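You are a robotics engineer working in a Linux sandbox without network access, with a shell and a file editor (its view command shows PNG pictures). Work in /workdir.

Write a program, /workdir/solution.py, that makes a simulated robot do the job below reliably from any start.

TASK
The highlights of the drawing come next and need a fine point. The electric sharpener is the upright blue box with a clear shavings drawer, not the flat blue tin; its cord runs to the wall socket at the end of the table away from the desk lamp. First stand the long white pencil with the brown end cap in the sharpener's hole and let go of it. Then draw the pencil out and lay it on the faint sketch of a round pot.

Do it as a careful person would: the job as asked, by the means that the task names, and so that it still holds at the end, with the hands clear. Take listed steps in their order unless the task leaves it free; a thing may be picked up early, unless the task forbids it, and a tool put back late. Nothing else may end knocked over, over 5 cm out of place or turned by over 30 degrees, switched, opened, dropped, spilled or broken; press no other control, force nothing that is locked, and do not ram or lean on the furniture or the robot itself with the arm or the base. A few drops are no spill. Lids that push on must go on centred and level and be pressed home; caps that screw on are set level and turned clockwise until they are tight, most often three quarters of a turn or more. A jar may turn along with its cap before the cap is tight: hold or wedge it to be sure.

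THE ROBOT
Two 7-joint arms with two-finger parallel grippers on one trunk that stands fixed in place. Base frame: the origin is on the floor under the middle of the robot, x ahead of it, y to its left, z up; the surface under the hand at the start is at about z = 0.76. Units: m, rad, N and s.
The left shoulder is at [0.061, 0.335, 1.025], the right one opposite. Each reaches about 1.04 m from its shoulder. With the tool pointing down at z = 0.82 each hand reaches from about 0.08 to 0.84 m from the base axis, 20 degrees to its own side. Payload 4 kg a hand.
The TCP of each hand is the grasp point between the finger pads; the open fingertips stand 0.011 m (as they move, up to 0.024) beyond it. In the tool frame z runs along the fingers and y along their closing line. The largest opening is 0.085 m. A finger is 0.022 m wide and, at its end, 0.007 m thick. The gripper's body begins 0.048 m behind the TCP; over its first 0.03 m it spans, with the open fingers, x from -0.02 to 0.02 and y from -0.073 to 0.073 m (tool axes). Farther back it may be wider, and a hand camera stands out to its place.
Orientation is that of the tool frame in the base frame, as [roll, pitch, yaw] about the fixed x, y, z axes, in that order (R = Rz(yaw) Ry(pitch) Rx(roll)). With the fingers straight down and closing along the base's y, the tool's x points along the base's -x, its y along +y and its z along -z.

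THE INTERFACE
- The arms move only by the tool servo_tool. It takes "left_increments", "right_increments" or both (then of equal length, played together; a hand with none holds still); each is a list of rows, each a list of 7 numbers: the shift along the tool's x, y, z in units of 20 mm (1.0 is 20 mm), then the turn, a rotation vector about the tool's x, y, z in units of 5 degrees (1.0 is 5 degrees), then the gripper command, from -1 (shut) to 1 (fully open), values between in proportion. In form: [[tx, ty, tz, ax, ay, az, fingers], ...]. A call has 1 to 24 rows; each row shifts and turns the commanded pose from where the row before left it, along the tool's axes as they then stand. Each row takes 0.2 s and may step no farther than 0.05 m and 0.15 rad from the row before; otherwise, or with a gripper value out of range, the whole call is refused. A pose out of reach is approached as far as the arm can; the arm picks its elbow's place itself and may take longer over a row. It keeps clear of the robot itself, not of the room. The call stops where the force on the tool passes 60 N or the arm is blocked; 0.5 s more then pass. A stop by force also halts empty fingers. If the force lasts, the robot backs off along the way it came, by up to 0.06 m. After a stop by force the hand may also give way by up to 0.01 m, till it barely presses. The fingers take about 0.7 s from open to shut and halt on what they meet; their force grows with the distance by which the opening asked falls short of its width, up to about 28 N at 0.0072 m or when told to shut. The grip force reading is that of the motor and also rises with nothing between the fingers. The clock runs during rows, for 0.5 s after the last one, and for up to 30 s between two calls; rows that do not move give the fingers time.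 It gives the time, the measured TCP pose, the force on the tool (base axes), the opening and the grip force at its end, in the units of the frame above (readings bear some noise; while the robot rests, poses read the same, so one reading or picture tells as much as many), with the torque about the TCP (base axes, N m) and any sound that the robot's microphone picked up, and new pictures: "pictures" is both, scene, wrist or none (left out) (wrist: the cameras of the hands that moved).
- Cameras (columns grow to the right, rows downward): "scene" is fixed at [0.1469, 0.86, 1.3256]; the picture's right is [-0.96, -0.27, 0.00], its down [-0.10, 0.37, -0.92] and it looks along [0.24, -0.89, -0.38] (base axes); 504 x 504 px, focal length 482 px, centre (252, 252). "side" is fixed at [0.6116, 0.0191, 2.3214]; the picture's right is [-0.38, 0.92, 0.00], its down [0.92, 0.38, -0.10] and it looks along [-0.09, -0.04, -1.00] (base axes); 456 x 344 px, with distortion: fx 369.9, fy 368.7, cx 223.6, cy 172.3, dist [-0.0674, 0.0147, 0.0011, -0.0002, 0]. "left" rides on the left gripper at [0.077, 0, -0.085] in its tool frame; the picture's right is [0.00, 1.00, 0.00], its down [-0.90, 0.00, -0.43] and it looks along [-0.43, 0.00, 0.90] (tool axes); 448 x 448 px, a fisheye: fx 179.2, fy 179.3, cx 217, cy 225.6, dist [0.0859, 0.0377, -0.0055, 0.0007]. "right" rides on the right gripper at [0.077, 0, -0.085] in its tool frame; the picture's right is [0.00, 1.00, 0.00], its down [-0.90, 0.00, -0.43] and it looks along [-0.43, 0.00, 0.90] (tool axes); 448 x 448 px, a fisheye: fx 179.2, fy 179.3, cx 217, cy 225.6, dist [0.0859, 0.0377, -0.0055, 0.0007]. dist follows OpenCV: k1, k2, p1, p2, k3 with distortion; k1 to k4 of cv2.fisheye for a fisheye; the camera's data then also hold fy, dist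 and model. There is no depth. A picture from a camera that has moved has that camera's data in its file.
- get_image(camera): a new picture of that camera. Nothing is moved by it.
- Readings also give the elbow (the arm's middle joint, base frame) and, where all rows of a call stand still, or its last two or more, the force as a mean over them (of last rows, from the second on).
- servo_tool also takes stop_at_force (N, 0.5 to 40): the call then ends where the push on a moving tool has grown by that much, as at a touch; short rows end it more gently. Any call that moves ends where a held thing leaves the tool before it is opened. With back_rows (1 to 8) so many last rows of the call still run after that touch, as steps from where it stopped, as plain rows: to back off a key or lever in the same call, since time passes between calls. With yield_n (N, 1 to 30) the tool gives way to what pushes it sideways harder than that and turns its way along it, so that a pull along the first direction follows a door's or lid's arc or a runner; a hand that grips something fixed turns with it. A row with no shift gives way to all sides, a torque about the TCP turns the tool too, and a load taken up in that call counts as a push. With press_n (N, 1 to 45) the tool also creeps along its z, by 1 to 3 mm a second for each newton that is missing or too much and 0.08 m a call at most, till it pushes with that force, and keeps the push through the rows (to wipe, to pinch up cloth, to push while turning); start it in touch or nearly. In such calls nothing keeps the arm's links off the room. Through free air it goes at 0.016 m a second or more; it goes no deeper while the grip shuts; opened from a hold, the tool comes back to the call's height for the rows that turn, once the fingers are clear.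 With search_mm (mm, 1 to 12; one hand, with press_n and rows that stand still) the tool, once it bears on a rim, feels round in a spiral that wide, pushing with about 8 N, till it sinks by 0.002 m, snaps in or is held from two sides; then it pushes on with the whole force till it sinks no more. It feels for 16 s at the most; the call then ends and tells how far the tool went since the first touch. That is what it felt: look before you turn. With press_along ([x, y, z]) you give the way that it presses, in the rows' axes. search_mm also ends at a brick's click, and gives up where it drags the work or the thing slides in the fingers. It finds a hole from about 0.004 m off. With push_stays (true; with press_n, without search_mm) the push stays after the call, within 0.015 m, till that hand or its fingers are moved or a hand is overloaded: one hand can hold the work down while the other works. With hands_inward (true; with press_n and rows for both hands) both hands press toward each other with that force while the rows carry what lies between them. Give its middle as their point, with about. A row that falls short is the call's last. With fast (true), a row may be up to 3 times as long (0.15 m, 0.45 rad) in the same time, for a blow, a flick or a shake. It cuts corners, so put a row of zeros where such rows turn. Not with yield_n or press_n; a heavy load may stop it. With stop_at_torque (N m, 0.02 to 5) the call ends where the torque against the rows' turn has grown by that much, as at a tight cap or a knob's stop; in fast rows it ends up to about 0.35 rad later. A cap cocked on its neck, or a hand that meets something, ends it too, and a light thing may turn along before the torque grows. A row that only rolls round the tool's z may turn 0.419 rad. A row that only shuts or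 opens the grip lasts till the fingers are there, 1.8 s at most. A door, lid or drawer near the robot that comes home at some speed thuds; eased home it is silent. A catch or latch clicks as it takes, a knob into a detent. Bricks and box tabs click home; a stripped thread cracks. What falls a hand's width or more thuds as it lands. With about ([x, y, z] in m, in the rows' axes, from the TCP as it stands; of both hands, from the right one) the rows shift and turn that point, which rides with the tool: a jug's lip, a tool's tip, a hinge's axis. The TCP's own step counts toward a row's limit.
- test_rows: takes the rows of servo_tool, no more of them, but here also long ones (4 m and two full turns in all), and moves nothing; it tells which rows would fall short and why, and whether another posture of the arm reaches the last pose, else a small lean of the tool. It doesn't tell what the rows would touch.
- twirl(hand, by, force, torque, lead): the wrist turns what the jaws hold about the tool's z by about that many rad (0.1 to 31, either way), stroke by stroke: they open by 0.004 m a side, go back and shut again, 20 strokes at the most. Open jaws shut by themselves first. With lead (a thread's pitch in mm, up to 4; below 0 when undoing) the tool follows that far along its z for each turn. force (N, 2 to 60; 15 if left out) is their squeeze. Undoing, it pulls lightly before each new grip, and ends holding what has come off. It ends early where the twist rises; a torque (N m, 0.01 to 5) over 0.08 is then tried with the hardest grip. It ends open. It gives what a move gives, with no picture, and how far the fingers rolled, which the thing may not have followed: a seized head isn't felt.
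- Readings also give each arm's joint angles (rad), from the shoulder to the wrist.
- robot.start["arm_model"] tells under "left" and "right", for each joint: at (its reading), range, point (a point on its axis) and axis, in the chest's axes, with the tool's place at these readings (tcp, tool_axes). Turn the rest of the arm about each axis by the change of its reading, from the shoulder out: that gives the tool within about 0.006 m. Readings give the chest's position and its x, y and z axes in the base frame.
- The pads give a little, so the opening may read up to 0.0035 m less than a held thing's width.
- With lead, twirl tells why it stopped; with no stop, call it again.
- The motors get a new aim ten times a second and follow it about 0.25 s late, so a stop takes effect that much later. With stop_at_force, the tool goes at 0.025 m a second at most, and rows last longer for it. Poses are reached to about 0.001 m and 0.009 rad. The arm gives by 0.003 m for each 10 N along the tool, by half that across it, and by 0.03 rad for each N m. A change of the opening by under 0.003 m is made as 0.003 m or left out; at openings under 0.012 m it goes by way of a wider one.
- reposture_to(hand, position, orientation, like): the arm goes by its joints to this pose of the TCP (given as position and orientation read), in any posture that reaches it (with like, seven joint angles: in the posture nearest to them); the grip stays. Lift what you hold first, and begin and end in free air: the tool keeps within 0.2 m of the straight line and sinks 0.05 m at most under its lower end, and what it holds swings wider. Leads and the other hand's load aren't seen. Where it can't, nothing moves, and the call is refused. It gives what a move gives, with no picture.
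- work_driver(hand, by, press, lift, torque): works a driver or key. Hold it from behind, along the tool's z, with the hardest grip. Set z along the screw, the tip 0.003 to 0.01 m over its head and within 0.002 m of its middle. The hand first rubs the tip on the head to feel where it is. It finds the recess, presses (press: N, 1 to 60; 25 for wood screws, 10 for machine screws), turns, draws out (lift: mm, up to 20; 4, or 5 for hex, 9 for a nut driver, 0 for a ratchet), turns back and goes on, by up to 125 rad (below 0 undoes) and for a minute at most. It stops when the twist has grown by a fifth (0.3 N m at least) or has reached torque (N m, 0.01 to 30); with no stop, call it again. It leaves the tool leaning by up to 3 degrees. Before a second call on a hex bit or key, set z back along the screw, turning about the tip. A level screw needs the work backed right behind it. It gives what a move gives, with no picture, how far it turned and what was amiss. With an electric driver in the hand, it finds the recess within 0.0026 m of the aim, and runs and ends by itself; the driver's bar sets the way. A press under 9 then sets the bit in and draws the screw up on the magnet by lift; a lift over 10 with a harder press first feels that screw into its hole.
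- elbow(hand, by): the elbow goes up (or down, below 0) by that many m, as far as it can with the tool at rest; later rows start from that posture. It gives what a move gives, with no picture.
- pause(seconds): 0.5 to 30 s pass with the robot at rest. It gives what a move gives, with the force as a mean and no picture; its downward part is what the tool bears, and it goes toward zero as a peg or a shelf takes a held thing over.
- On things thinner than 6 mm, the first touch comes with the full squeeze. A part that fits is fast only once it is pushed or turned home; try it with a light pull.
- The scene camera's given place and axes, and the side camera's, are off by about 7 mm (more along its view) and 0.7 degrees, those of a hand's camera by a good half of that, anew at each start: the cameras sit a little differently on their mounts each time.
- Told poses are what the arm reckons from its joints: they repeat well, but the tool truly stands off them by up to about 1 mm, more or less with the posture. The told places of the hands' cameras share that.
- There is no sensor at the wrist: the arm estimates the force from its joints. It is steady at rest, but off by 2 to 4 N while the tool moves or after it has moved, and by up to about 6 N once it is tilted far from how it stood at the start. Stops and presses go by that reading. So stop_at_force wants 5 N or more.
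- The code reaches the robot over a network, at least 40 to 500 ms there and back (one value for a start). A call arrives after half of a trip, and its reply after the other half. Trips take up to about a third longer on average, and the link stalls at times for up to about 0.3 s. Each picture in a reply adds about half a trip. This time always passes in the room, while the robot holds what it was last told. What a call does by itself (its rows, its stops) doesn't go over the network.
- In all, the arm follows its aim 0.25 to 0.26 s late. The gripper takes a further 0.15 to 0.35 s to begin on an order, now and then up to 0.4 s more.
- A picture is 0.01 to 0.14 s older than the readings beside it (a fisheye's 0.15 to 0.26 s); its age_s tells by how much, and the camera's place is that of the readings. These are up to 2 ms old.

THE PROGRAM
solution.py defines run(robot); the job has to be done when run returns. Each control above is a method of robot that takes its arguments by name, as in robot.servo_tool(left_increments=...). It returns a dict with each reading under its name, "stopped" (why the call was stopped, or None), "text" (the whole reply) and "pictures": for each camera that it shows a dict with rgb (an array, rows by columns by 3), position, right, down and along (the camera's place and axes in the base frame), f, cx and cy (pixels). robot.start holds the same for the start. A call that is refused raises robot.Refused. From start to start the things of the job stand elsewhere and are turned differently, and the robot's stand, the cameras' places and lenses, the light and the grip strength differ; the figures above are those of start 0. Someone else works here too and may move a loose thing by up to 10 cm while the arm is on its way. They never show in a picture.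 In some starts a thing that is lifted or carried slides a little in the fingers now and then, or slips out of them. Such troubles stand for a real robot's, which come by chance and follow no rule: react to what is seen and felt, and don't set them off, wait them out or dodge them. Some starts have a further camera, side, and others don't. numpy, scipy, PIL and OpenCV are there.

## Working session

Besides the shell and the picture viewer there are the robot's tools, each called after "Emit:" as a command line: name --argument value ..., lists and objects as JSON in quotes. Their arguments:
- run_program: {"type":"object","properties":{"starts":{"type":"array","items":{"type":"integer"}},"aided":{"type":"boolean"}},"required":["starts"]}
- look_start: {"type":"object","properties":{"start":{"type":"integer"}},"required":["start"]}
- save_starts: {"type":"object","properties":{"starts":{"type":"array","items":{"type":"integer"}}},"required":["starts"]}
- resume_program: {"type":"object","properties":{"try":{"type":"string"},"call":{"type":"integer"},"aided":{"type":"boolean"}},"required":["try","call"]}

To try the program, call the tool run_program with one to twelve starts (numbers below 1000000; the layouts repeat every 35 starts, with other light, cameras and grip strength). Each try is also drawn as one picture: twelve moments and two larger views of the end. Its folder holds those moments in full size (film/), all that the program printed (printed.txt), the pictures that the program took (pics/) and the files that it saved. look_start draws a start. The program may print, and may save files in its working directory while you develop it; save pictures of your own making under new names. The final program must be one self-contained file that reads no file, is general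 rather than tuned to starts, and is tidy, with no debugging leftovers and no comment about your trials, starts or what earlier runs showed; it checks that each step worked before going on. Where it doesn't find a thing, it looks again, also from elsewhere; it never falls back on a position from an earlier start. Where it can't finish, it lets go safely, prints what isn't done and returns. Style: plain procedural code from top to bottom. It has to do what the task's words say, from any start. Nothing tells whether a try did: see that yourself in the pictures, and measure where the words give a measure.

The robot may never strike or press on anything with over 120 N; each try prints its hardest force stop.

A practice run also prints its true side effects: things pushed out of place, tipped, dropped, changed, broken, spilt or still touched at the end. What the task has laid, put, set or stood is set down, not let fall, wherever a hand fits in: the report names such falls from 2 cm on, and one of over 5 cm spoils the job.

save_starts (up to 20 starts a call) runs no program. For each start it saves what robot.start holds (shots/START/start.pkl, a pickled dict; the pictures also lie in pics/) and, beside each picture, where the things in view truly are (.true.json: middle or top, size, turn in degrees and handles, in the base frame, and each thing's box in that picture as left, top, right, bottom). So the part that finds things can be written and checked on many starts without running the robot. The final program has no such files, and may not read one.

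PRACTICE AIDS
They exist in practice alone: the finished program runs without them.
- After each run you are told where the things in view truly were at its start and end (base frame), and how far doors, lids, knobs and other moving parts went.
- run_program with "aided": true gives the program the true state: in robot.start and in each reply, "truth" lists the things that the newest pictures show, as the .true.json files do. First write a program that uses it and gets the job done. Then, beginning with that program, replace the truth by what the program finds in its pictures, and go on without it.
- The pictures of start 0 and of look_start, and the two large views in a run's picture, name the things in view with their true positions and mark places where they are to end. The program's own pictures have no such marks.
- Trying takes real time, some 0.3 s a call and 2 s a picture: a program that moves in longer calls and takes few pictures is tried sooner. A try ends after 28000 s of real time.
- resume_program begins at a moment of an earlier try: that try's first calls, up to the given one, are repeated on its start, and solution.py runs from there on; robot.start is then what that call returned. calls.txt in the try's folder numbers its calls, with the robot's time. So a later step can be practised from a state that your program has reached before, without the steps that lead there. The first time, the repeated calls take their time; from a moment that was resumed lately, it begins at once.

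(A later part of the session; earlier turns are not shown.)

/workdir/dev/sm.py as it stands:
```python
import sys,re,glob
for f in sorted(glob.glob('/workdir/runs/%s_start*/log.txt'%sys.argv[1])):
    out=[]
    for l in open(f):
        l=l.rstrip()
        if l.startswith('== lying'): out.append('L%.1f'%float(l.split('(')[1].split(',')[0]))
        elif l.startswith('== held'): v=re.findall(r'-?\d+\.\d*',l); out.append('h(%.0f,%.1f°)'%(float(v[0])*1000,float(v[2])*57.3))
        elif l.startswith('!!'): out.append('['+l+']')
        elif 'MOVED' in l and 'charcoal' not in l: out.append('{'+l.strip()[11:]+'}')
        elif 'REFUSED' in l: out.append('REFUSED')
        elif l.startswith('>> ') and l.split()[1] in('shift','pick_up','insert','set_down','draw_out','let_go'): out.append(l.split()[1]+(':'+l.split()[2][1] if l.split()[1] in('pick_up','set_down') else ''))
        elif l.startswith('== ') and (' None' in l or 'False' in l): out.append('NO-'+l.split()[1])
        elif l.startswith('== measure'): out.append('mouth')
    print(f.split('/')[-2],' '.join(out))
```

Emit:
run_program --starts '[70,71,72,73,74,75,76,77,78,79]' --aided true

```text
start 70: the program ran to its end; ended at 202 s after 91 calls; force stops 0; side effects: none; picture: runs/012_start70/film.png
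truly, at the start (base frame, m): white charcoal pencil middle [0.255, -0.135, 0.764], turned -4.0 degrees; sharpener top [0.886, -0.376, 0.825], turned -61.0 degrees; pot sketch middle [0.652, 0.249, 0.76], its own corners [[0.509, 0.361, 0.76], [0.499, 0.151, 0.76], [0.796, 0.138, 0.76], [0.805, 0.347, 0.76]], 100% lying open; soft charcoal pencil middle [0.567, 0.075, 0.763], turned -170.0 degrees; medium charcoal pencil middle [0.6, 0.064, 0.763], turned -168.0 degrees; sandpaper block middle [0.52, -0.17, 0.764], turned -70.0 degrees; medium charcoal pencil middle [0.65, 0.083, 0.763], turned -168.0 degrees; soft charcoal pencil middle [0.657, 0.102, 0.763], turned -163.0 degrees; soft charcoal pencil middle [0.642, 0.046, 0.763], turned -170.0 degrees; medium charcoal pencil middle [0.668, 0.071, 0.763], turned 12.0 degrees; soft charcoal pencil middle [0.673, 0.096, 0.763], turned -168.0 degrees; medium charcoal pencil middle [0.37, 0.4, 0.763], turned -90.0 degrees; sponge middle [0.505, -0.41, 0.776]; paper blending stump middle [0.29, 0.4, 0.766], turned -90.0 degrees; vinyl eraser middle [0.61, -0.08, 0.766], turned 15.0 degrees; thin paper stump middle [0.63, -0.295, 0.764], turned 5.0 degrees
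truly, at the end (base frame, m): white charcoal pencil middle [0.658, 0.251, 0.764], turned 64.0 degrees; sharpener top [0.886, -0.376, 0.825], turned -61.0 degrees; pot sketch middle [0.653, 0.249, 0.76], its own corners [[0.509, 0.361, 0.76], [0.5, 0.151, 0.76], [0.796, 0.138, 0.76], [0.805, 0.348, 0.76]], 100% lying open; sponge middle [0.505, -0.41, 0.776]; medium charcoal pencil middle [0.37, 0.4, 0.763], turned -90.0 degrees; electric eraser middle [0.637, -0.39, 0.769], turned 0.0 degrees; finished leaf study middle [0.615, 0.595, 0.76], its own corners [[0.461, 0.692, 0.76], [0.472, 0.482, 0.76], [0.769, 0.498, 0.762], [0.758, 0.707, 0.76]], 100% lying open; paper blending stump middle [0.29, 0.4, 0.766], turned -90.0 degrees; hard charcoal pencil middle [0.64, -0.335, 0.763], turned -4.0 degrees; pencil pot middle [0.74, -0.41, 0.81], turned -90.0 degrees; thin paper stump middle [0.63, -0.295, 0.764], turned 5.0 degrees; drawing board middle [0.58, -0.765, 0.809], turned -90.0 degrees; small blending brush middle [0.64, -0.25, 0.764], turned -13.0 degrees; sandpaper block middle [0.52, -0.17, 0.764], turned -70.0 degrees
truly, parts that move: electric eraser button slides from 0 (shut) to 2 (open) mm: -0 at the start, -0 to -0 on the way, -0 at the end; compass leg turns from 0 (shut) to 45 (open) degrees: 0 at the start, 0 to 0 on the way, 0 at the end; drawing board clip turns from 0 (shut) to 32 (open) degrees: -0 at the start, -0 to -0 on the way, -0 at the end; dial turns from 0 (shut) to 355 (open) degrees: 0 at the start, 0 to 0 on the way, 0 at the end
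Done: the pencil stood in the sharpener and now lies on the pot sketch.
time 202.2

start 71: the program ran to its end; ended at 224 s after 104 calls; force stops 0; side effects: none; picture: runs/012_start71/film.png
truly, at the start (base frame, m): white charcoal pencil middle [0.35, 0.098, 0.764], turned -90.0 degrees; sharpener top [0.903, -0.174, 0.825], turned 145.0 degrees; pot sketch middle [0.702, 0.299, 0.76], its own corners [[0.559, 0.411, 0.76], [0.549, 0.201, 0.76], [0.846, 0.188, 0.76], [0.855, 0.397, 0.76]], 100% lying open; sandpaper block middle [0.57, -0.12, 0.764], turned -70.0 degrees; sponge middle [0.555, -0.36, 0.776]; thin paper stump middle [0.68, -0.245, 0.764], turned 5.0 degrees; small blending brush middle [0.69, -0.2, 0.764], turned -13.0 degrees; hard charcoal pencil middle [0.69, -0.285, 0.763], turned -4.0 degrees; vinyl eraser middle [0.66, -0.03, 0.766], turned 15.0 degrees; medium charcoal pencil middle [0.42, 0.45, 0.763], turned -90.0 degrees; electric eraser middle [0.687, -0.34, 0.769], turned 0.0 degrees; soft charcoal pencil middle [0.617, 0.125, 0.763], turned -170.0 degrees; paper blending stump middle [0.34, 0.45, 0.766], turned -90.0 degrees; medium charcoal pencil middle [0.65, 0.114, 0.763], turned -168.0 degrees; soft charcoal pencil middle [0.707, 0.152, 0.763], turned -163.0 degrees; pencil pot middle [0.79, -0.36, 0.81], turned -90.0 degrees
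truly, at the end (base frame, m): white charcoal pencil middle [0.703, 0.303, 0.764], turned 131.0 degrees; sharpener top [0.903, -0.174, 0.825], turned 145.0 degrees; pot sketch middle [0.702, 0.299, 0.76], its own corners [[0.559, 0.411, 0.76], [0.549, 0.201, 0.76], [0.846, 0.188, 0.76], [0.855, 0.397, 0.76]], 100% lying open; medium charcoal pencil middle [0.42, 0.45, 0.763], turned -90.0 degrees; sponge middle [0.555, -0.36, 0.776]; paper blending stump middle [0.34, 0.45, 0.766], turned -90.0 degrees; drawing board middle [0.63, -0.715, 0.809], turned -90.0 degrees; electric eraser middle [0.687, -0.34, 0.769], turned 0.0 degrees; finished leaf study middle [0.665, 0.645, 0.76], its own corners [[0.511, 0.742, 0.76], [0.522, 0.532, 0.76], [0.819, 0.548, 0.762], [0.808, 0.757, 0.76]], 100% lying open; hard charcoal pencil middle [0.69, -0.285, 0.763], turned -4.0 degrees; pencil pot middle [0.79, -0.36, 0.81], turned -90.0 degrees; thin paper stump middle [0.68, -0.245, 0.764], turned 5.0 degrees
truly, parts that move: electric eraser button slides from 0 (shut) to 2 (open) mm: -0 at the start, -0 to -0 on the way, -0 at the end; compass leg turns from 0 (shut) to 45 (open) degrees: 0 at the start, 0 to 0 on the way, 0 at the end; dial turns from 0 (shut) to 355 (open) degrees: 0 at the start, 0 to 0 on the way, 0 at the end
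Done: the pencil stood in the sharpener and now lies on the pot sketch.
time 223.3

start 72: the program ran to its end; ended at 211 s after 92 calls; force stops 0; side effects: none; picture: runs/012_start72/film.png
truly, at the start (base frame, m): white charcoal pencil middle [0.303, -0.225, 0.764], turned 6.0 degrees; sharpener top [0.852, -0.313, 0.825], turned -104.0 degrees; pot sketch middle [0.652, 0.199, 0.76], its own corners [[0.509, 0.311, 0.76], [0.499, 0.101, 0.76], [0.796, 0.088, 0.76], [0.805, 0.297, 0.76]], 100% lying open; soft charcoal pencil middle [0.567, 0.025, 0.763], turned -170.0 degrees; medium charcoal pencil middle [0.6, 0.014, 0.763], turned -168.0 degrees; medium charcoal pencil middle [0.65, 0.033, 0.763], turned -168.0 degrees; soft charcoal pencil middle [0.657, 0.052, 0.763], turned -163.0 degrees; soft charcoal pencil middle [0.642, -0.004, 0.763], turned -170.0 degrees; sandpaper block middle [0.52, -0.22, 0.764], turned -70.0 degrees; medium charcoal pencil middle [0.668, 0.021, 0.763], turned 12.0 degrees; soft charcoal pencil middle [0.673, 0.046, 0.763], turned -168.0 degrees; sponge middle [0.505, -0.46, 0.776]; vinyl eraser middle [0.61, -0.13, 0.766], turned 15.0 degrees; medium charcoal pencil middle [0.37, 0.35, 0.763], turned -90.0 degrees; large blending brush middle [0.729, 0.005, 0.764], turned 48.0 degrees; paper blending stump middle [0.29, 0.35, 0.766], turned -90.0 degrees
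truly, at the end (base frame, m): white charcoal pencil middle [0.653, 0.204, 0.764], turned 62.0 degrees; sharpener top [0.852, -0.313, 0.825], turned -104.0 degrees; pot sketch middle [0.652, 0.199, 0.76], its own corners [[0.509, 0.311, 0.76], [0.499, 0.101, 0.76], [0.795, 0.087, 0.76], [0.805, 0.297, 0.76]], 100% lying open; sponge middle [0.505, -0.46, 0.776]; electric eraser middle [0.637, -0.44, 0.769], turned 0.0 degrees; finished leaf study middle [0.615, 0.545, 0.76], its own corners [[0.461, 0.642, 0.76], [0.472, 0.432, 0.76], [0.769, 0.448, 0.762], [0.758, 0.657, 0.76]], 100% lying open; medium charcoal pencil middle [0.37, 0.35, 0.763], turned -90.0 degrees; hard charcoal pencil middle [0.64, -0.385, 0.763], turned -4.0 degrees; thin paper stump middle [0.63, -0.345, 0.764], turned 5.0 degrees; pencil pot middle [0.74, -0.46, 0.81], turned -90.0 degrees; paper blending stump middle [0.29, 0.35, 0.766], turned -90.0 degrees; small blending brush middle [0.64, -0.3, 0.764], turned -13.0 degrees; sandpaper block middle [0.52, -0.22, 0.764], turned -70.0 degrees; drawing board middle [0.58, -0.815, 0.809], turned -90.0 degrees
truly, parts that move: lamp shade turns from 0 (shut) to -40 (open) degrees: 0 at the start, 0 to 0 on the way, 0 at the end; compass leg turns from 0 (shut) to 45 (open) degrees: 0 at the start, 0 to 0 on the way, 0 at the end; electric eraser button slides from 0 (shut) to 2 (open) mm: -0 at the start, -0 to -0 on the way, -0 at the end; dial turns from 0 (shut) to 355 (open) degrees: 0 at the start, 0 to 0 on the way, 0 at the end
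Done: the pencil stood in the sharpener and now lies on the pot sketch.
time 210.2

start 73: the program ran to its end; ended at 156 s after 69 calls; force stops 0; side effects: none; picture: runs/012_start73/film.png
truly, at the start (base frame, m): white charcoal pencil middle [0.521, -0.071, 0.764], turned 174.0 degrees; sharpener top [0.969, -0.311, 0.825], turned 166.0 degrees; pot sketch middle [0.652, 0.199, 0.76], its own corners [[0.509, 0.311, 0.76], [0.499, 0.101, 0.76], [0.796, 0.088, 0.76], [0.805, 0.297, 0.76]], 100% lying open; sandpaper block middle [0.52, -0.22, 0.764], turned -70.0 degrees; medium charcoal pencil middle [0.37, 0.35, 0.763], turned -90.0 degrees; soft charcoal pencil middle [0.567, 0.025, 0.763], turned -170.0 degrees; paper blending stump middle [0.29, 0.35, 0.766], turned -90.0 degrees; medium charcoal pencil middle [0.6, 0.014, 0.763], turned -168.0 degrees; vinyl eraser middle [0.61, -0.13, 0.766], turned 15.0 degrees; sponge middle [0.505, -0.46, 0.776]; soft charcoal pencil middle [0.657, 0.052, 0.763], turned -163.0 degrees
truly, at the end (base frame, m): white charcoal pencil middle [0.651, 0.204, 0.764], turned 62.0 degrees; sharpener top [0.969, -0.311, 0.825], turned 166.0 degrees; pot sketch middle [0.652, 0.199, 0.76], its own corners [[0.509, 0.311, 0.76], [0.499, 0.101, 0.76], [0.796, 0.088, 0.76], [0.806, 0.298, 0.76]], 100% lying open; sponge middle [0.505, -0.46, 0.776]; electric eraser middle [0.637, -0.44, 0.769], turned 0.0 degrees; finished leaf study middle [0.615, 0.545, 0.76], its own corners [[0.461, 0.642, 0.76], [0.472, 0.432, 0.76], [0.769, 0.448, 0.762], [0.758, 0.657, 0.76]], 100% lying open; medium charcoal pencil middle [0.37, 0.35, 0.763], turned -90.0 degrees; hard charcoal pencil middle [0.64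, -0.385, 0.763], turned -4.0 degrees; thin paper stump middle [0.63, -0.345, 0.764], turned 5.0 degrees; pencil pot middle [0.74, -0.46, 0.81], turned -90.0 degrees; paper blending stump middle [0.29, 0.35, 0.766], turned -90.0 degrees; small blending brush middle [0.64, -0.3, 0.764], turned -13.0 degrees; sandpaper block middle [0.52, -0.22, 0.764], turned -70.0 degrees; drawing board middle [0.58, -0.815, 0.809], turned -90.0 degrees
truly, parts that move: compass leg turns from 0 (shut) to 45 (open) degrees: 0 at the start, 0 to 0 on the way, 0 at the end; electric eraser button slides from 0 (shut) to 2 (open) mm: -0 at the start, -0 to -0 on the way, -0 at the end; dial turns from 0 (shut) to 355 (open) degrees: 0 at the start, 0 to 0 on the way, 0 at the end
Done: the pencil stood in the sharpener and now lies on the pot sketch.
time 156.0

start 74: the program ran to its end; ended at 159 s after 70 calls; force stops 0; side effects: none; picture: runs/012_start74/film.png
truly, at the start (base frame, m): white charcoal pencil middle [0.412, -0.242, 0.764], turned 123.0 degrees; sharpener top [0.998, -0.437, 0.825], turned 177.0 degrees; pot sketch middle [0.652, 0.199, 0.76], its own corners [[0.509, 0.311, 0.76], [0.499, 0.101, 0.76], [0.796, 0.088, 0.76], [0.805, 0.297, 0.76]], 100% lying open; soft charcoal pencil middle [0.567, 0.025, 0.763], turned -170.0 degrees; sandpaper block middle [0.52, -0.22, 0.764], turned -70.0 degrees; medium charcoal pencil middle [0.6, 0.014, 0.763], turned -168.0 degrees; medium charcoal pencil middle [0.65, 0.033, 0.763], turned -168.0 degrees; soft charcoal pencil middle [0.642, -0.004, 0.763], turned -170.0 degrees; soft charcoal pencil middle [0.657, 0.052, 0.763], turned -163.0 degrees; medium charcoal pencil middle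 [0.668, 0.021, 0.763], turned 12.0 degrees; sponge middle [0.505, -0.46, 0.776]; soft charcoal pencil middle [0.673, 0.046, 0.763], turned -168.0 degrees
truly, at the end (base frame, m): white charcoal pencil middle [0.661, 0.193, 0.764], turned 61.0 degrees; sharpener top [0.998, -0.437, 0.825], turned 177.0 degrees; pot sketch middle [0.652, 0.199, 0.76], its own corners [[0.509, 0.311, 0.76], [0.499, 0.101, 0.76], [0.796, 0.088, 0.76], [0.805, 0.297, 0.76]], 100% lying open; sponge middle [0.505, -0.46, 0.776]; electric eraser middle [0.637, -0.44, 0.769], turned 0.0 degrees; finished leaf study middle [0.615, 0.545, 0.76], its own corners [[0.461, 0.642, 0.76], [0.472, 0.432, 0.76], [0.769, 0.448, 0.762], [0.758, 0.657, 0.76]], 100% lying open; medium charcoal pencil middle [0.37, 0.35, 0.763], turned -90.0 degrees; hard charcoal pencil middle [0.64, -0.385, 0.763], turned -4.0 degrees; thin paper stump middle [0.63, -0.345, 0.764], turned 5.0 degrees; pencil pot middle [0.74, -0.46, 0.81], turned -90.0 degrees; paper blending stump middle [0.29, 0.35, 0.766], turned -90.0 degrees; small blending brush middle [0.64, -0.3, 0.764], turned -13.0 degrees; sandpaper block middle [0.52, -0.22, 0.764], turned -70.0 degrees; lamp shade middle [0.671, 0.85, 1.165], turned to 0.0 degrees (shut 0.0, open -40.0); drawing board middle [0.58, -0.815, 0.809], turned -90.0 degrees
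truly, parts that move: lamp shade turns from 0 (shut) to -40 (open) degrees: 0 at the start, 0 to 0 on the way, 0 at the end; compass leg turns from 0 (shut) to 45 (open) degrees: 0 at the start, 0 to 0 on the way, 0 at the end; electric eraser button slides from 0 (shut) to 2 (open) mm: -0 at the start, -0 to -0 on the way, -0 at the end; pastel box lid turns from 0 (shut) to 105 (open) degrees: -0 at the start, -0 to -0 on the way, -0 at the end; dial turns from 0 (shut) to 355 (open) degrees: 0 at the start, 0 to 0 on the way, 0 at the end
Done: the pencil stood in the sharpener and now lies on the pot sketch.
time 159.1

start 75: the program ran to its end; ended at 283 s after 108 calls; force stops 0; side effects: none; picture: runs/012_start75/film.png
truly, at the start (base frame, m): white charcoal pencil middle [0.258, 0.079, 0.764], turned -40.0 degrees; sharpener top [0.959, -0.385, 0.825], turned -142.0 degrees; pot sketch middle [0.652, 0.299, 0.76], its own corners [[0.509, 0.411, 0.76], [0.499, 0.201, 0.76], [0.796, 0.188, 0.76], [0.805, 0.397, 0.76]], 100% lying open; sandpaper block middle [0.52, -0.12, 0.764], turned -70.0 degrees; sponge middle [0.505, -0.36, 0.776]; thin paper stump middle [0.63, -0.245, 0.764], turned 5.0 degrees; small blending brush middle [0.64, -0.2, 0.764], turned -13.0 degrees; hard charcoal pencil middle [0.64, -0.285, 0.763], turned -4.0 degrees; electric eraser middle [0.637, -0.34, 0.769], turned 0.0 degrees; soft charcoal pencil middle [0.567, 0.125, 0.763], turned -170.0 degrees; vinyl eraser middle [0.61, -0.03, 0.766], turned 15.0 degrees; medium charcoal pencil middle [0.6, 0.114, 0.763], turned -168.0 degrees; soft charcoal pencil middle [0.657, 0.152, 0.763], turned -163.0 degrees; medium charcoal pencil middle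 [0.65, 0.133, 0.763], turned -168.0 degrees; medium charcoal pencil middle [0.37, 0.45, 0.763], turned -90.0 degrees; pencil pot middle [0.74, -0.36, 0.81], turned -90.0 degrees
truly, at the end (base frame, m): white charcoal pencil middle [0.653, 0.301, 0.764], turned 67.0 degrees; sharpener top [0.959, -0.385, 0.825], turned -142.0 degrees; pot sketch middle [0.652, 0.299, 0.76], its own corners [[0.509, 0.41, 0.76], [0.499, 0.201, 0.76], [0.796, 0.188, 0.76], [0.805, 0.397, 0.76]], 100% lying open; sponge middle [0.505, -0.36, 0.776]; medium charcoal pencil middle [0.37, 0.45, 0.763], turned -90.0 degrees; paper blending stump middle [0.29, 0.45, 0.766], turned -90.0 degrees; electric eraser middle [0.637, -0.34, 0.769], turned 0.0 degrees; drawing board middle [0.58, -0.715, 0.809], turned -90.0 degrees; finished leaf study middle [0.615, 0.645, 0.76], its own corners [[0.461, 0.742, 0.76], [0.472, 0.532, 0.76], [0.769, 0.548, 0.762], [0.758, 0.757, 0.76]], 100% lying open; pencil pot middle [0.74, -0.36, 0.81], turned -90.0 degrees; hard charcoal pencil middle [0.64, -0.285, 0.763], turned -4.0 degrees; thin paper stump middle [0.63, -0.245, 0.764], turned 5.0 degrees; drawing board clip middle [0.722, -0.715, 0.814], turned to -0.0 degrees (shut 0.0, open 32.0)
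truly, parts that move: compass leg turns from 0 (shut) to 45 (open) degrees: 0 at the start, 0 to 0 on the way, 0 at the end; electric eraser button slides from 0 (shut) to 2 (open) mm: -0 at the start, -0 to -0 on the way, -0 at the end; drawing board clip turns from 0 (shut) to 32 (open) degrees: -0 at the start, -0 to -0 on the way, -0 at the end; pastel box lid turns from 0 (shut) to 105 (open) degrees: -0 at the start, -0 to -0 on the way, -0 at the end; dial turns from 0 (shut) to 355 (open) degrees: 0 at the start, 0 to 0 on the way, 0 at the end
Done: the pencil stood in the sharpener and now lies on the pot sketch.
time 282.5

start 76: the program ran to its end; ended at 177 s after 70 calls; force stops 0; side effects: none; picture: runs/012_start76/film.png
truly, at the start (base frame, m): white charcoal pencil middle [0.287, -0.18, 0.764], turned -75.0 degrees; sharpener top [0.971, -0.287, 0.825], turned -128.0 degrees; pot sketch middle [0.652, 0.249, 0.76], its own corners [[0.509, 0.361, 0.76], [0.499, 0.151, 0.76], [0.796, 0.138, 0.76], [0.805, 0.347, 0.76]], 100% lying open; soft charcoal pencil middle [0.567, 0.075, 0.763], turned -170.0 degrees; medium charcoal pencil middle [0.6, 0.064, 0.763], turned -168.0 degrees; medium charcoal pencil middle [0.37, 0.4, 0.763], turned -90.0 degrees; medium charcoal pencil middle [0.65, 0.083, 0.763], turned -168.0 degrees; soft charcoal pencil middle [0.657, 0.102, 0.763], turned -163.0 degrees; soft charcoal pencil middle [0.642, 0.046, 0.763], turned -170.0 degrees; medium charcoal pencil middle [0.668, 0.071, 0.763], turned 12.0 degrees; sandpaper block middle [0.52, -0.17, 0.764], turned -70.0 degrees; soft charcoal pencil middle [0.673, 0.096, 0.763], turned -168.0 degrees; paper blending stump middle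 [0.29, 0.4, 0.766], turned -90.0 degrees; sponge middle [0.505, -0.41, 0.776]; vinyl eraser middle [0.61, -0.08, 0.766], turned 15.0 degrees; large blending brush middle [0.729, 0.055, 0.764], turned 48.0 degrees
truly, at the end (base frame, m): white charcoal pencil middle [0.654, 0.258, 0.764], turned 64.0 degrees; sharpener top [0.971, -0.287, 0.825], turned -128.0 degrees; pot sketch middle [0.652, 0.249, 0.76], its own corners [[0.509, 0.36, 0.76], [0.499, 0.151, 0.76], [0.796, 0.137, 0.76], [0.805, 0.347, 0.76]], 100% lying open; sponge middle [0.505, -0.41, 0.776]; medium charcoal pencil middle [0.37, 0.4, 0.763], turned -90.0 degrees; electric eraser middle [0.637, -0.39, 0.769], turned 0.0 degrees; electric eraser button middle [0.653, -0.39, 0.779], slid to -0.0 (shut 0.0, open 0.002); finished leaf study middle [0.615, 0.595, 0.76], its own corners [[0.461, 0.692, 0.76], [0.472, 0.482, 0.76], [0.769, 0.498, 0.762], [0.758, 0.707, 0.76]], 100% lying open; paper blending stump middle [0.29, 0.4, 0.766], turned -90.0 degrees; hard charcoal pencil middle [0.64, -0.335, 0.763], turned -4.0 degrees; pencil pot middle [0.74, -0.41, 0.81], turned -90.0 degrees; thin paper stump middle [0.63, -0.295, 0.764], turned 5.0 degrees; drawing board middle [0.58, -0.765, 0.809], turned -90.0 degrees; small blending brush middle [0.64, -0.25, 0.764], turned -13.0 degrees; sandpaper block middle [0.52, -0.17, 0.764], turned -70.0 degrees
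truly, parts that move: electric eraser button slides from 0 (shut) to 2 (open) mm: -0 at the start, -0 to -0 on the way, -0 at the end; compass leg turns from 0 (shut) to 45 (open) degrees: 0 at the start, 0 to 0 on the way, 0 at the end; dial turns from 0 (shut) to 355 (open) degrees: 0 at the start, 0 to 0 on the way, 0 at the end
Done: the pencil stood in the sharpener and now lies on the pot sketch.
time 175.9

start 77: the program ran to its end; ended at 182 s after 71 calls; force stops 0; side effects: none; picture: runs/012_start77/film.png
truly, at the start (base frame, m): white charcoal pencil middle [0.47, -0.045, 0.764], turned 12.0 degrees; sharpener top [0.981, -0.305, 0.825], turned -148.0 degrees; pot sketch middle [0.652, 0.249, 0.76], its own corners [[0.509, 0.361, 0.76], [0.499, 0.151, 0.76], [0.796, 0.138, 0.76], [0.805, 0.347, 0.76]], 100% lying open; sandpaper block middle [0.52, -0.17, 0.764], turned -70.0 degrees; vinyl eraser middle [0.61, -0.08, 0.766], turned 15.0 degrees; soft charcoal pencil middle [0.567, 0.075, 0.763], turned -170.0 degrees; medium charcoal pencil middle [0.37, 0.4, 0.763], turned -90.0 degrees; sponge middle [0.505, -0.41, 0.776]; small blending brush middle [0.64, -0.25, 0.764], turned -13.0 degrees; paper blending stump middle [0.29, 0.4, 0.766], turned -90.0 degrees; thin paper stump middle [0.63, -0.295, 0.764], turned 5.0 degrees; medium charcoal pencil middle [0.6, 0.064, 0.763], turned -168.0 degrees; hard charcoal pencil middle [0.64, -0.335, 0.763], turned -4.0 degrees; soft charcoal pencil middle [0.657, 0.102, 0.763], turned -163.0 degrees; medium charcoal pencil middle [0.65, 0.083, 0.763], turned -168.0 degrees
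truly, at the end (base frame, m): white charcoal pencil middle [0.646, 0.264, 0.764], turned 65.0 degrees; sharpener top [0.981, -0.305, 0.825], turned -148.0 degrees; pot sketch middle [0.652, 0.249, 0.76], its own corners [[0.508, 0.36, 0.76], [0.499, 0.15, 0.76], [0.796, 0.138, 0.76], [0.805, 0.347, 0.76]], 100% lying open; sponge middle [0.505, -0.41, 0.776]; medium charcoal pencil middle [0.37, 0.4, 0.763], turned -90.0 degrees; electric eraser middle [0.637, -0.39, 0.769], turned 0.0 degrees; finished leaf study middle [0.615, 0.595, 0.76], its own corners [[0.461, 0.692, 0.76], [0.472, 0.482, 0.76], [0.769, 0.498, 0.762], [0.758, 0.707, 0.76]], 100% lying open; paper blending stump middle [0.29, 0.4, 0.766], turned -90.0 degrees; hard charcoal pencil middle [0.64, -0.335, 0.763], turned -4.0 degrees; pencil pot middle [0.74, -0.41, 0.81], turned -90.0 degrees; thin paper stump middle [0.63, -0.295, 0.764], turned 5.0 degrees; drawing board middle [0.58, -0.765, 0.809], turned -90.0 degrees; small blending brush middle [0.64, -0.25, 0.764], turned -13.0 degrees; sandpaper block middle [0.52, -0.17, 0.764], turned -70.0 degrees
truly, parts that move: electric eraser button slides from 0 (shut) to 2 (open) mm: -0 at the start, -0 to -0 on the way, -0 at the end; compass leg turns from 0 (shut) to 45 (open) degrees: 0 at the start, 0 to 0 on the way, 0 at the end; dial turns from 0 (shut) to 355 (open) degrees: 0 at the start, 0 to 0 on the way, 0 at the end
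Done: the pencil stood in the sharpener and now lies on the pot sketch.
time 181.2

start 78: the program ran to its end; ended at 261 s after 105 calls; force stops 0; side effects: none; picture: runs/012_start78/film.png
truly, at the start (base frame, m): white charcoal pencil middle [0.314, 0.105, 0.764], turned -69.0 degrees; sharpener top [0.947, -0.384, 0.825], turned -9.0 degrees; pot sketch middle [0.652, 0.299, 0.76], its own corners [[0.509, 0.411, 0.76], [0.499, 0.201, 0.76], [0.796, 0.188, 0.76], [0.805, 0.397, 0.76]], 100% lying open; sandpaper block middle [0.52, -0.12, 0.764], turned -70.0 degrees; soft charcoal pencil middle [0.567, 0.125, 0.763], turned -170.0 degrees; medium charcoal pencil middle [0.6, 0.114, 0.763], turned -168.0 degrees; soft charcoal pencil middle [0.657, 0.152, 0.763], turned -163.0 degrees; vinyl eraser middle [0.61, -0.03, 0.766], turned 15.0 degrees; medium charcoal pencil middle [0.65, 0.133, 0.763], turned -168.0 degrees; sponge middle [0.505, -0.36, 0.776]; small blending brush middle [0.64, -0.2, 0.764], turned -13.0 degrees; thin paper stump middle [0.63, -0.245, 0.764], turned 5.0 degrees; soft charcoal pencil middle [0.673, 0.146, 0.763], turned -168.0 degrees; medium charcoal pencil middle [0.668, 0.121, 0.763], turned 12.0 degrees; soft charcoal pencil middle [0.642, 0.096, 0.763], turned -170.0 degrees; hard charcoal pencil middle [0.64, -0.285, 0.763], turned -4.0 degrees
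truly, at the end (base frame, m): white charcoal pencil middle [0.651, 0.302, 0.764], turned 67.0 degrees; sharpener top [0.947, -0.384, 0.825], turned -9.0 degrees; pot sketch middle [0.653, 0.299, 0.76], its own corners [[0.509, 0.411, 0.76], [0.499, 0.201, 0.76], [0.796, 0.188, 0.76], [0.806, 0.398, 0.76]], 100% lying open; sponge middle [0.505, -0.36, 0.776]; medium charcoal pencil middle [0.37, 0.45, 0.763], turned -90.0 degrees; paper blending stump middle [0.29, 0.45, 0.766], turned -90.0 degrees; electric eraser middle [0.637, -0.34, 0.769], turned 0.0 degrees; drawing board middle [0.58, -0.715, 0.809], turned -90.0 degrees; finished leaf study middle [0.615, 0.645, 0.76], its own corners [[0.461, 0.742, 0.76], [0.472, 0.532, 0.76], [0.769, 0.548, 0.762], [0.758, 0.757, 0.76]], 100% lying open; pencil pot middle [0.74, -0.36, 0.81], turned -90.0 degrees; hard charcoal pencil middle [0.64, -0.285, 0.763], turned -4.0 degrees; thin paper stump middle [0.63, -0.245, 0.764], turned 5.0 degrees; drawing board clip middle [0.722, -0.715, 0.814], turned to -0.0 degrees (shut 0.0, open 32.0)
truly, parts that move: electric eraser button slides from 0 (shut) to 2 (open) mm: -0 at the start, -0 to -0 on the way, -0 at the end; compass leg turns from 0 (shut) to 45 (open) degrees: 0 at the start, 0 to 0 on the way, 0 at the end; drawing board clip turns from 0 (shut) to 32 (open) degrees: -0 at the start, -0 to -0 on the way, -0 at the end; pastel box lid turns from 0 (shut) to 105 (open) degrees: -0 at the start, -0 to -0 on the way, -0 at the end
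Done: the pencil stood in the sharpener and now lies on the pot sketch.
time 260.3

start 79: the program ran to its end; ended at 148 s after 69 calls; force stops 0; side effects: none; picture: runs/012_start79/film.png
truly, at the start (base frame, m): white charcoal pencil middle [0.397, -0.246, 0.764], turned 164.0 degrees; sharpener top [0.972, -0.355, 0.825], turned 156.0 degrees; pot sketch middle [0.702, 0.249, 0.76], its own corners [[0.559, 0.361, 0.76], [0.549, 0.151, 0.76], [0.846, 0.138, 0.76], [0.855, 0.347, 0.76]], 100% lying open; sponge middle [0.555, -0.41, 0.776]; sandpaper block middle [0.57, -0.17, 0.764], turned -70.0 degrees; thin paper stump middle [0.68, -0.295, 0.764], turned 5.0 degrees; hard charcoal pencil middle [0.69, -0.335, 0.763], turned -4.0 degrees; electric eraser middle [0.687, -0.39, 0.769], turned 0.0 degrees; small blending brush middle [0.69, -0.25, 0.764], turned -13.0 degrees; soft charcoal pencil middle [0.617, 0.075, 0.763], turned -170.0 degrees; medium charcoal pencil middle [0.65, 0.064, 0.763], turned -168.0 degrees; vinyl eraser middle [0.66, -0.08, 0.766], turned 15.0 degrees; soft charcoal pencil middle [0.692, 0.046, 0.763], turned -170.0 degrees; medium charcoal pencil middle [0.7, 0.083, 0.763], turned -168.0 degrees; soft charcoal pencil middle [0.707, 0.102, 0.763], turned -163.0 degrees; medium charcoal pencil middle [0.718, 0.071, 0.763], turned 12.0 degrees
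truly, at the end (base frame, m): white charcoal pencil middle [0.708, 0.251, 0.764], turned 62.0 degrees; sharpener top [0.972, -0.355, 0.825], turned 156.0 degrees; pot sketch middle [0.703, 0.25, 0.76], its own corners [[0.559, 0.361, 0.76], [0.549, 0.151, 0.76], [0.846, 0.138, 0.76], [0.856, 0.348, 0.76]], 100% lying open; sponge middle [0.555, -0.41, 0.776]; medium charcoal pencil middle [0.42, 0.4, 0.763], turned -90.0 degrees; paper blending stump middle [0.34, 0.4, 0.766], turned -90.0 degrees; electric eraser middle [0.687, -0.39, 0.769], turned 0.0 degrees; finished leaf study middle [0.665, 0.595, 0.76], its own corners [[0.511, 0.692, 0.76], [0.522, 0.482, 0.76], [0.819, 0.498, 0.762], [0.808, 0.707, 0.76]], 100% lying open; hard charcoal pencil middle [0.69, -0.335, 0.763], turned -4.0 degrees; thin paper stump middle [0.68, -0.295, 0.764], turned 5.0 degrees; pencil pot middle [0.79, -0.41, 0.81], turned -90.0 degrees; drawing board middle [0.63, -0.765, 0.809], turned -90.0 degrees; sandpaper block middle [0.57, -0.17, 0.764], turned -70.0 degrees; small blending brush middle [0.69, -0.25, 0.764], turned -13.0 degrees
truly, parts that move: compass leg turns from 0 (shut) to 45 (open) degrees: 0 at the start, 0 to 0 on the way, 0 at the end; electric eraser button slides from 0 (shut) to 2 (open) mm: -0 at the start, -0 to -0 on the way, -0 at the end; drawing board clip turns from 0 (shut) to 32 (open) degrees: -0 at the start, -0 to -0 on the way, -0 at the end; dial turns from 0 (shut) to 355 (open) degrees: 0 at the start, 0 to 0 on the way, 0 at the end
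Done: the pencil stood in the sharpener and now lies on the pot sketch.
time 148.3
```

```bash
cd /workdir && python3 dev/sm.py 012; cp dev/final.py dev/final_v3.py
```

```text
012_start70 L5.7 shift pick_up:r L7.9 L8.7 set_down:r L7.4 pick_up:r L8.5 L9.2 mouth insert h(-106,-3.9°) draw_out set_down:r L8.4
012_start71 L7.0 pick_up:r L8.7 L7.6 mouth insert h(-108,0.7°) draw_out set_down:r L12.6 shift pick_up:l L13.4 L12.7 set_down:l L7.3
012_start72 L4.6 shift pick_up:r L8.4 L8.2 set_down:r L7.5 pick_up:r L7.8 L8.0 mouth insert h(-106,1.6°) draw_out set_down:r L7.9
012_start73 L7.1 pick_up:r L10.6 L9.9 mouth insert h(-108,0.9°) draw_out set_down:r L8.8
012_start74 L5.3 pick_up:r L13.5 L10.2 mouth insert h(-106,1.0°) draw_out set_down:r L9.4
012_start75 L5.8 shift pick_up:l L9.1 L7.7 set_down:l L10.1 pick_up:r L8.8 L11.5 mouth insert h(-106,1.9°) draw_out set_down:r L6.6
012_start76 L6.6 pick_up:r L12.5 L7.6 mouth insert h(-106,-2.8°) draw_out set_down:r L6.9
012_start77 L6.8 pick_up:r L8.9 L8.8 mouth insert h(-108,1.0°) draw_out set_down:r L5.1
012_start78 L6.9 shift pick_up:l L9.3 L8.8 set_down:l L7.7 pick_up:r L8.7 L9.7 mouth insert h(-106,0.9°) draw_out set_down:r L7.5
012_start79 L4.1 pick_up:r L12.5 L10.7 mouth insert h(-107,-3.4°) draw_out set_down:r L8.9
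```

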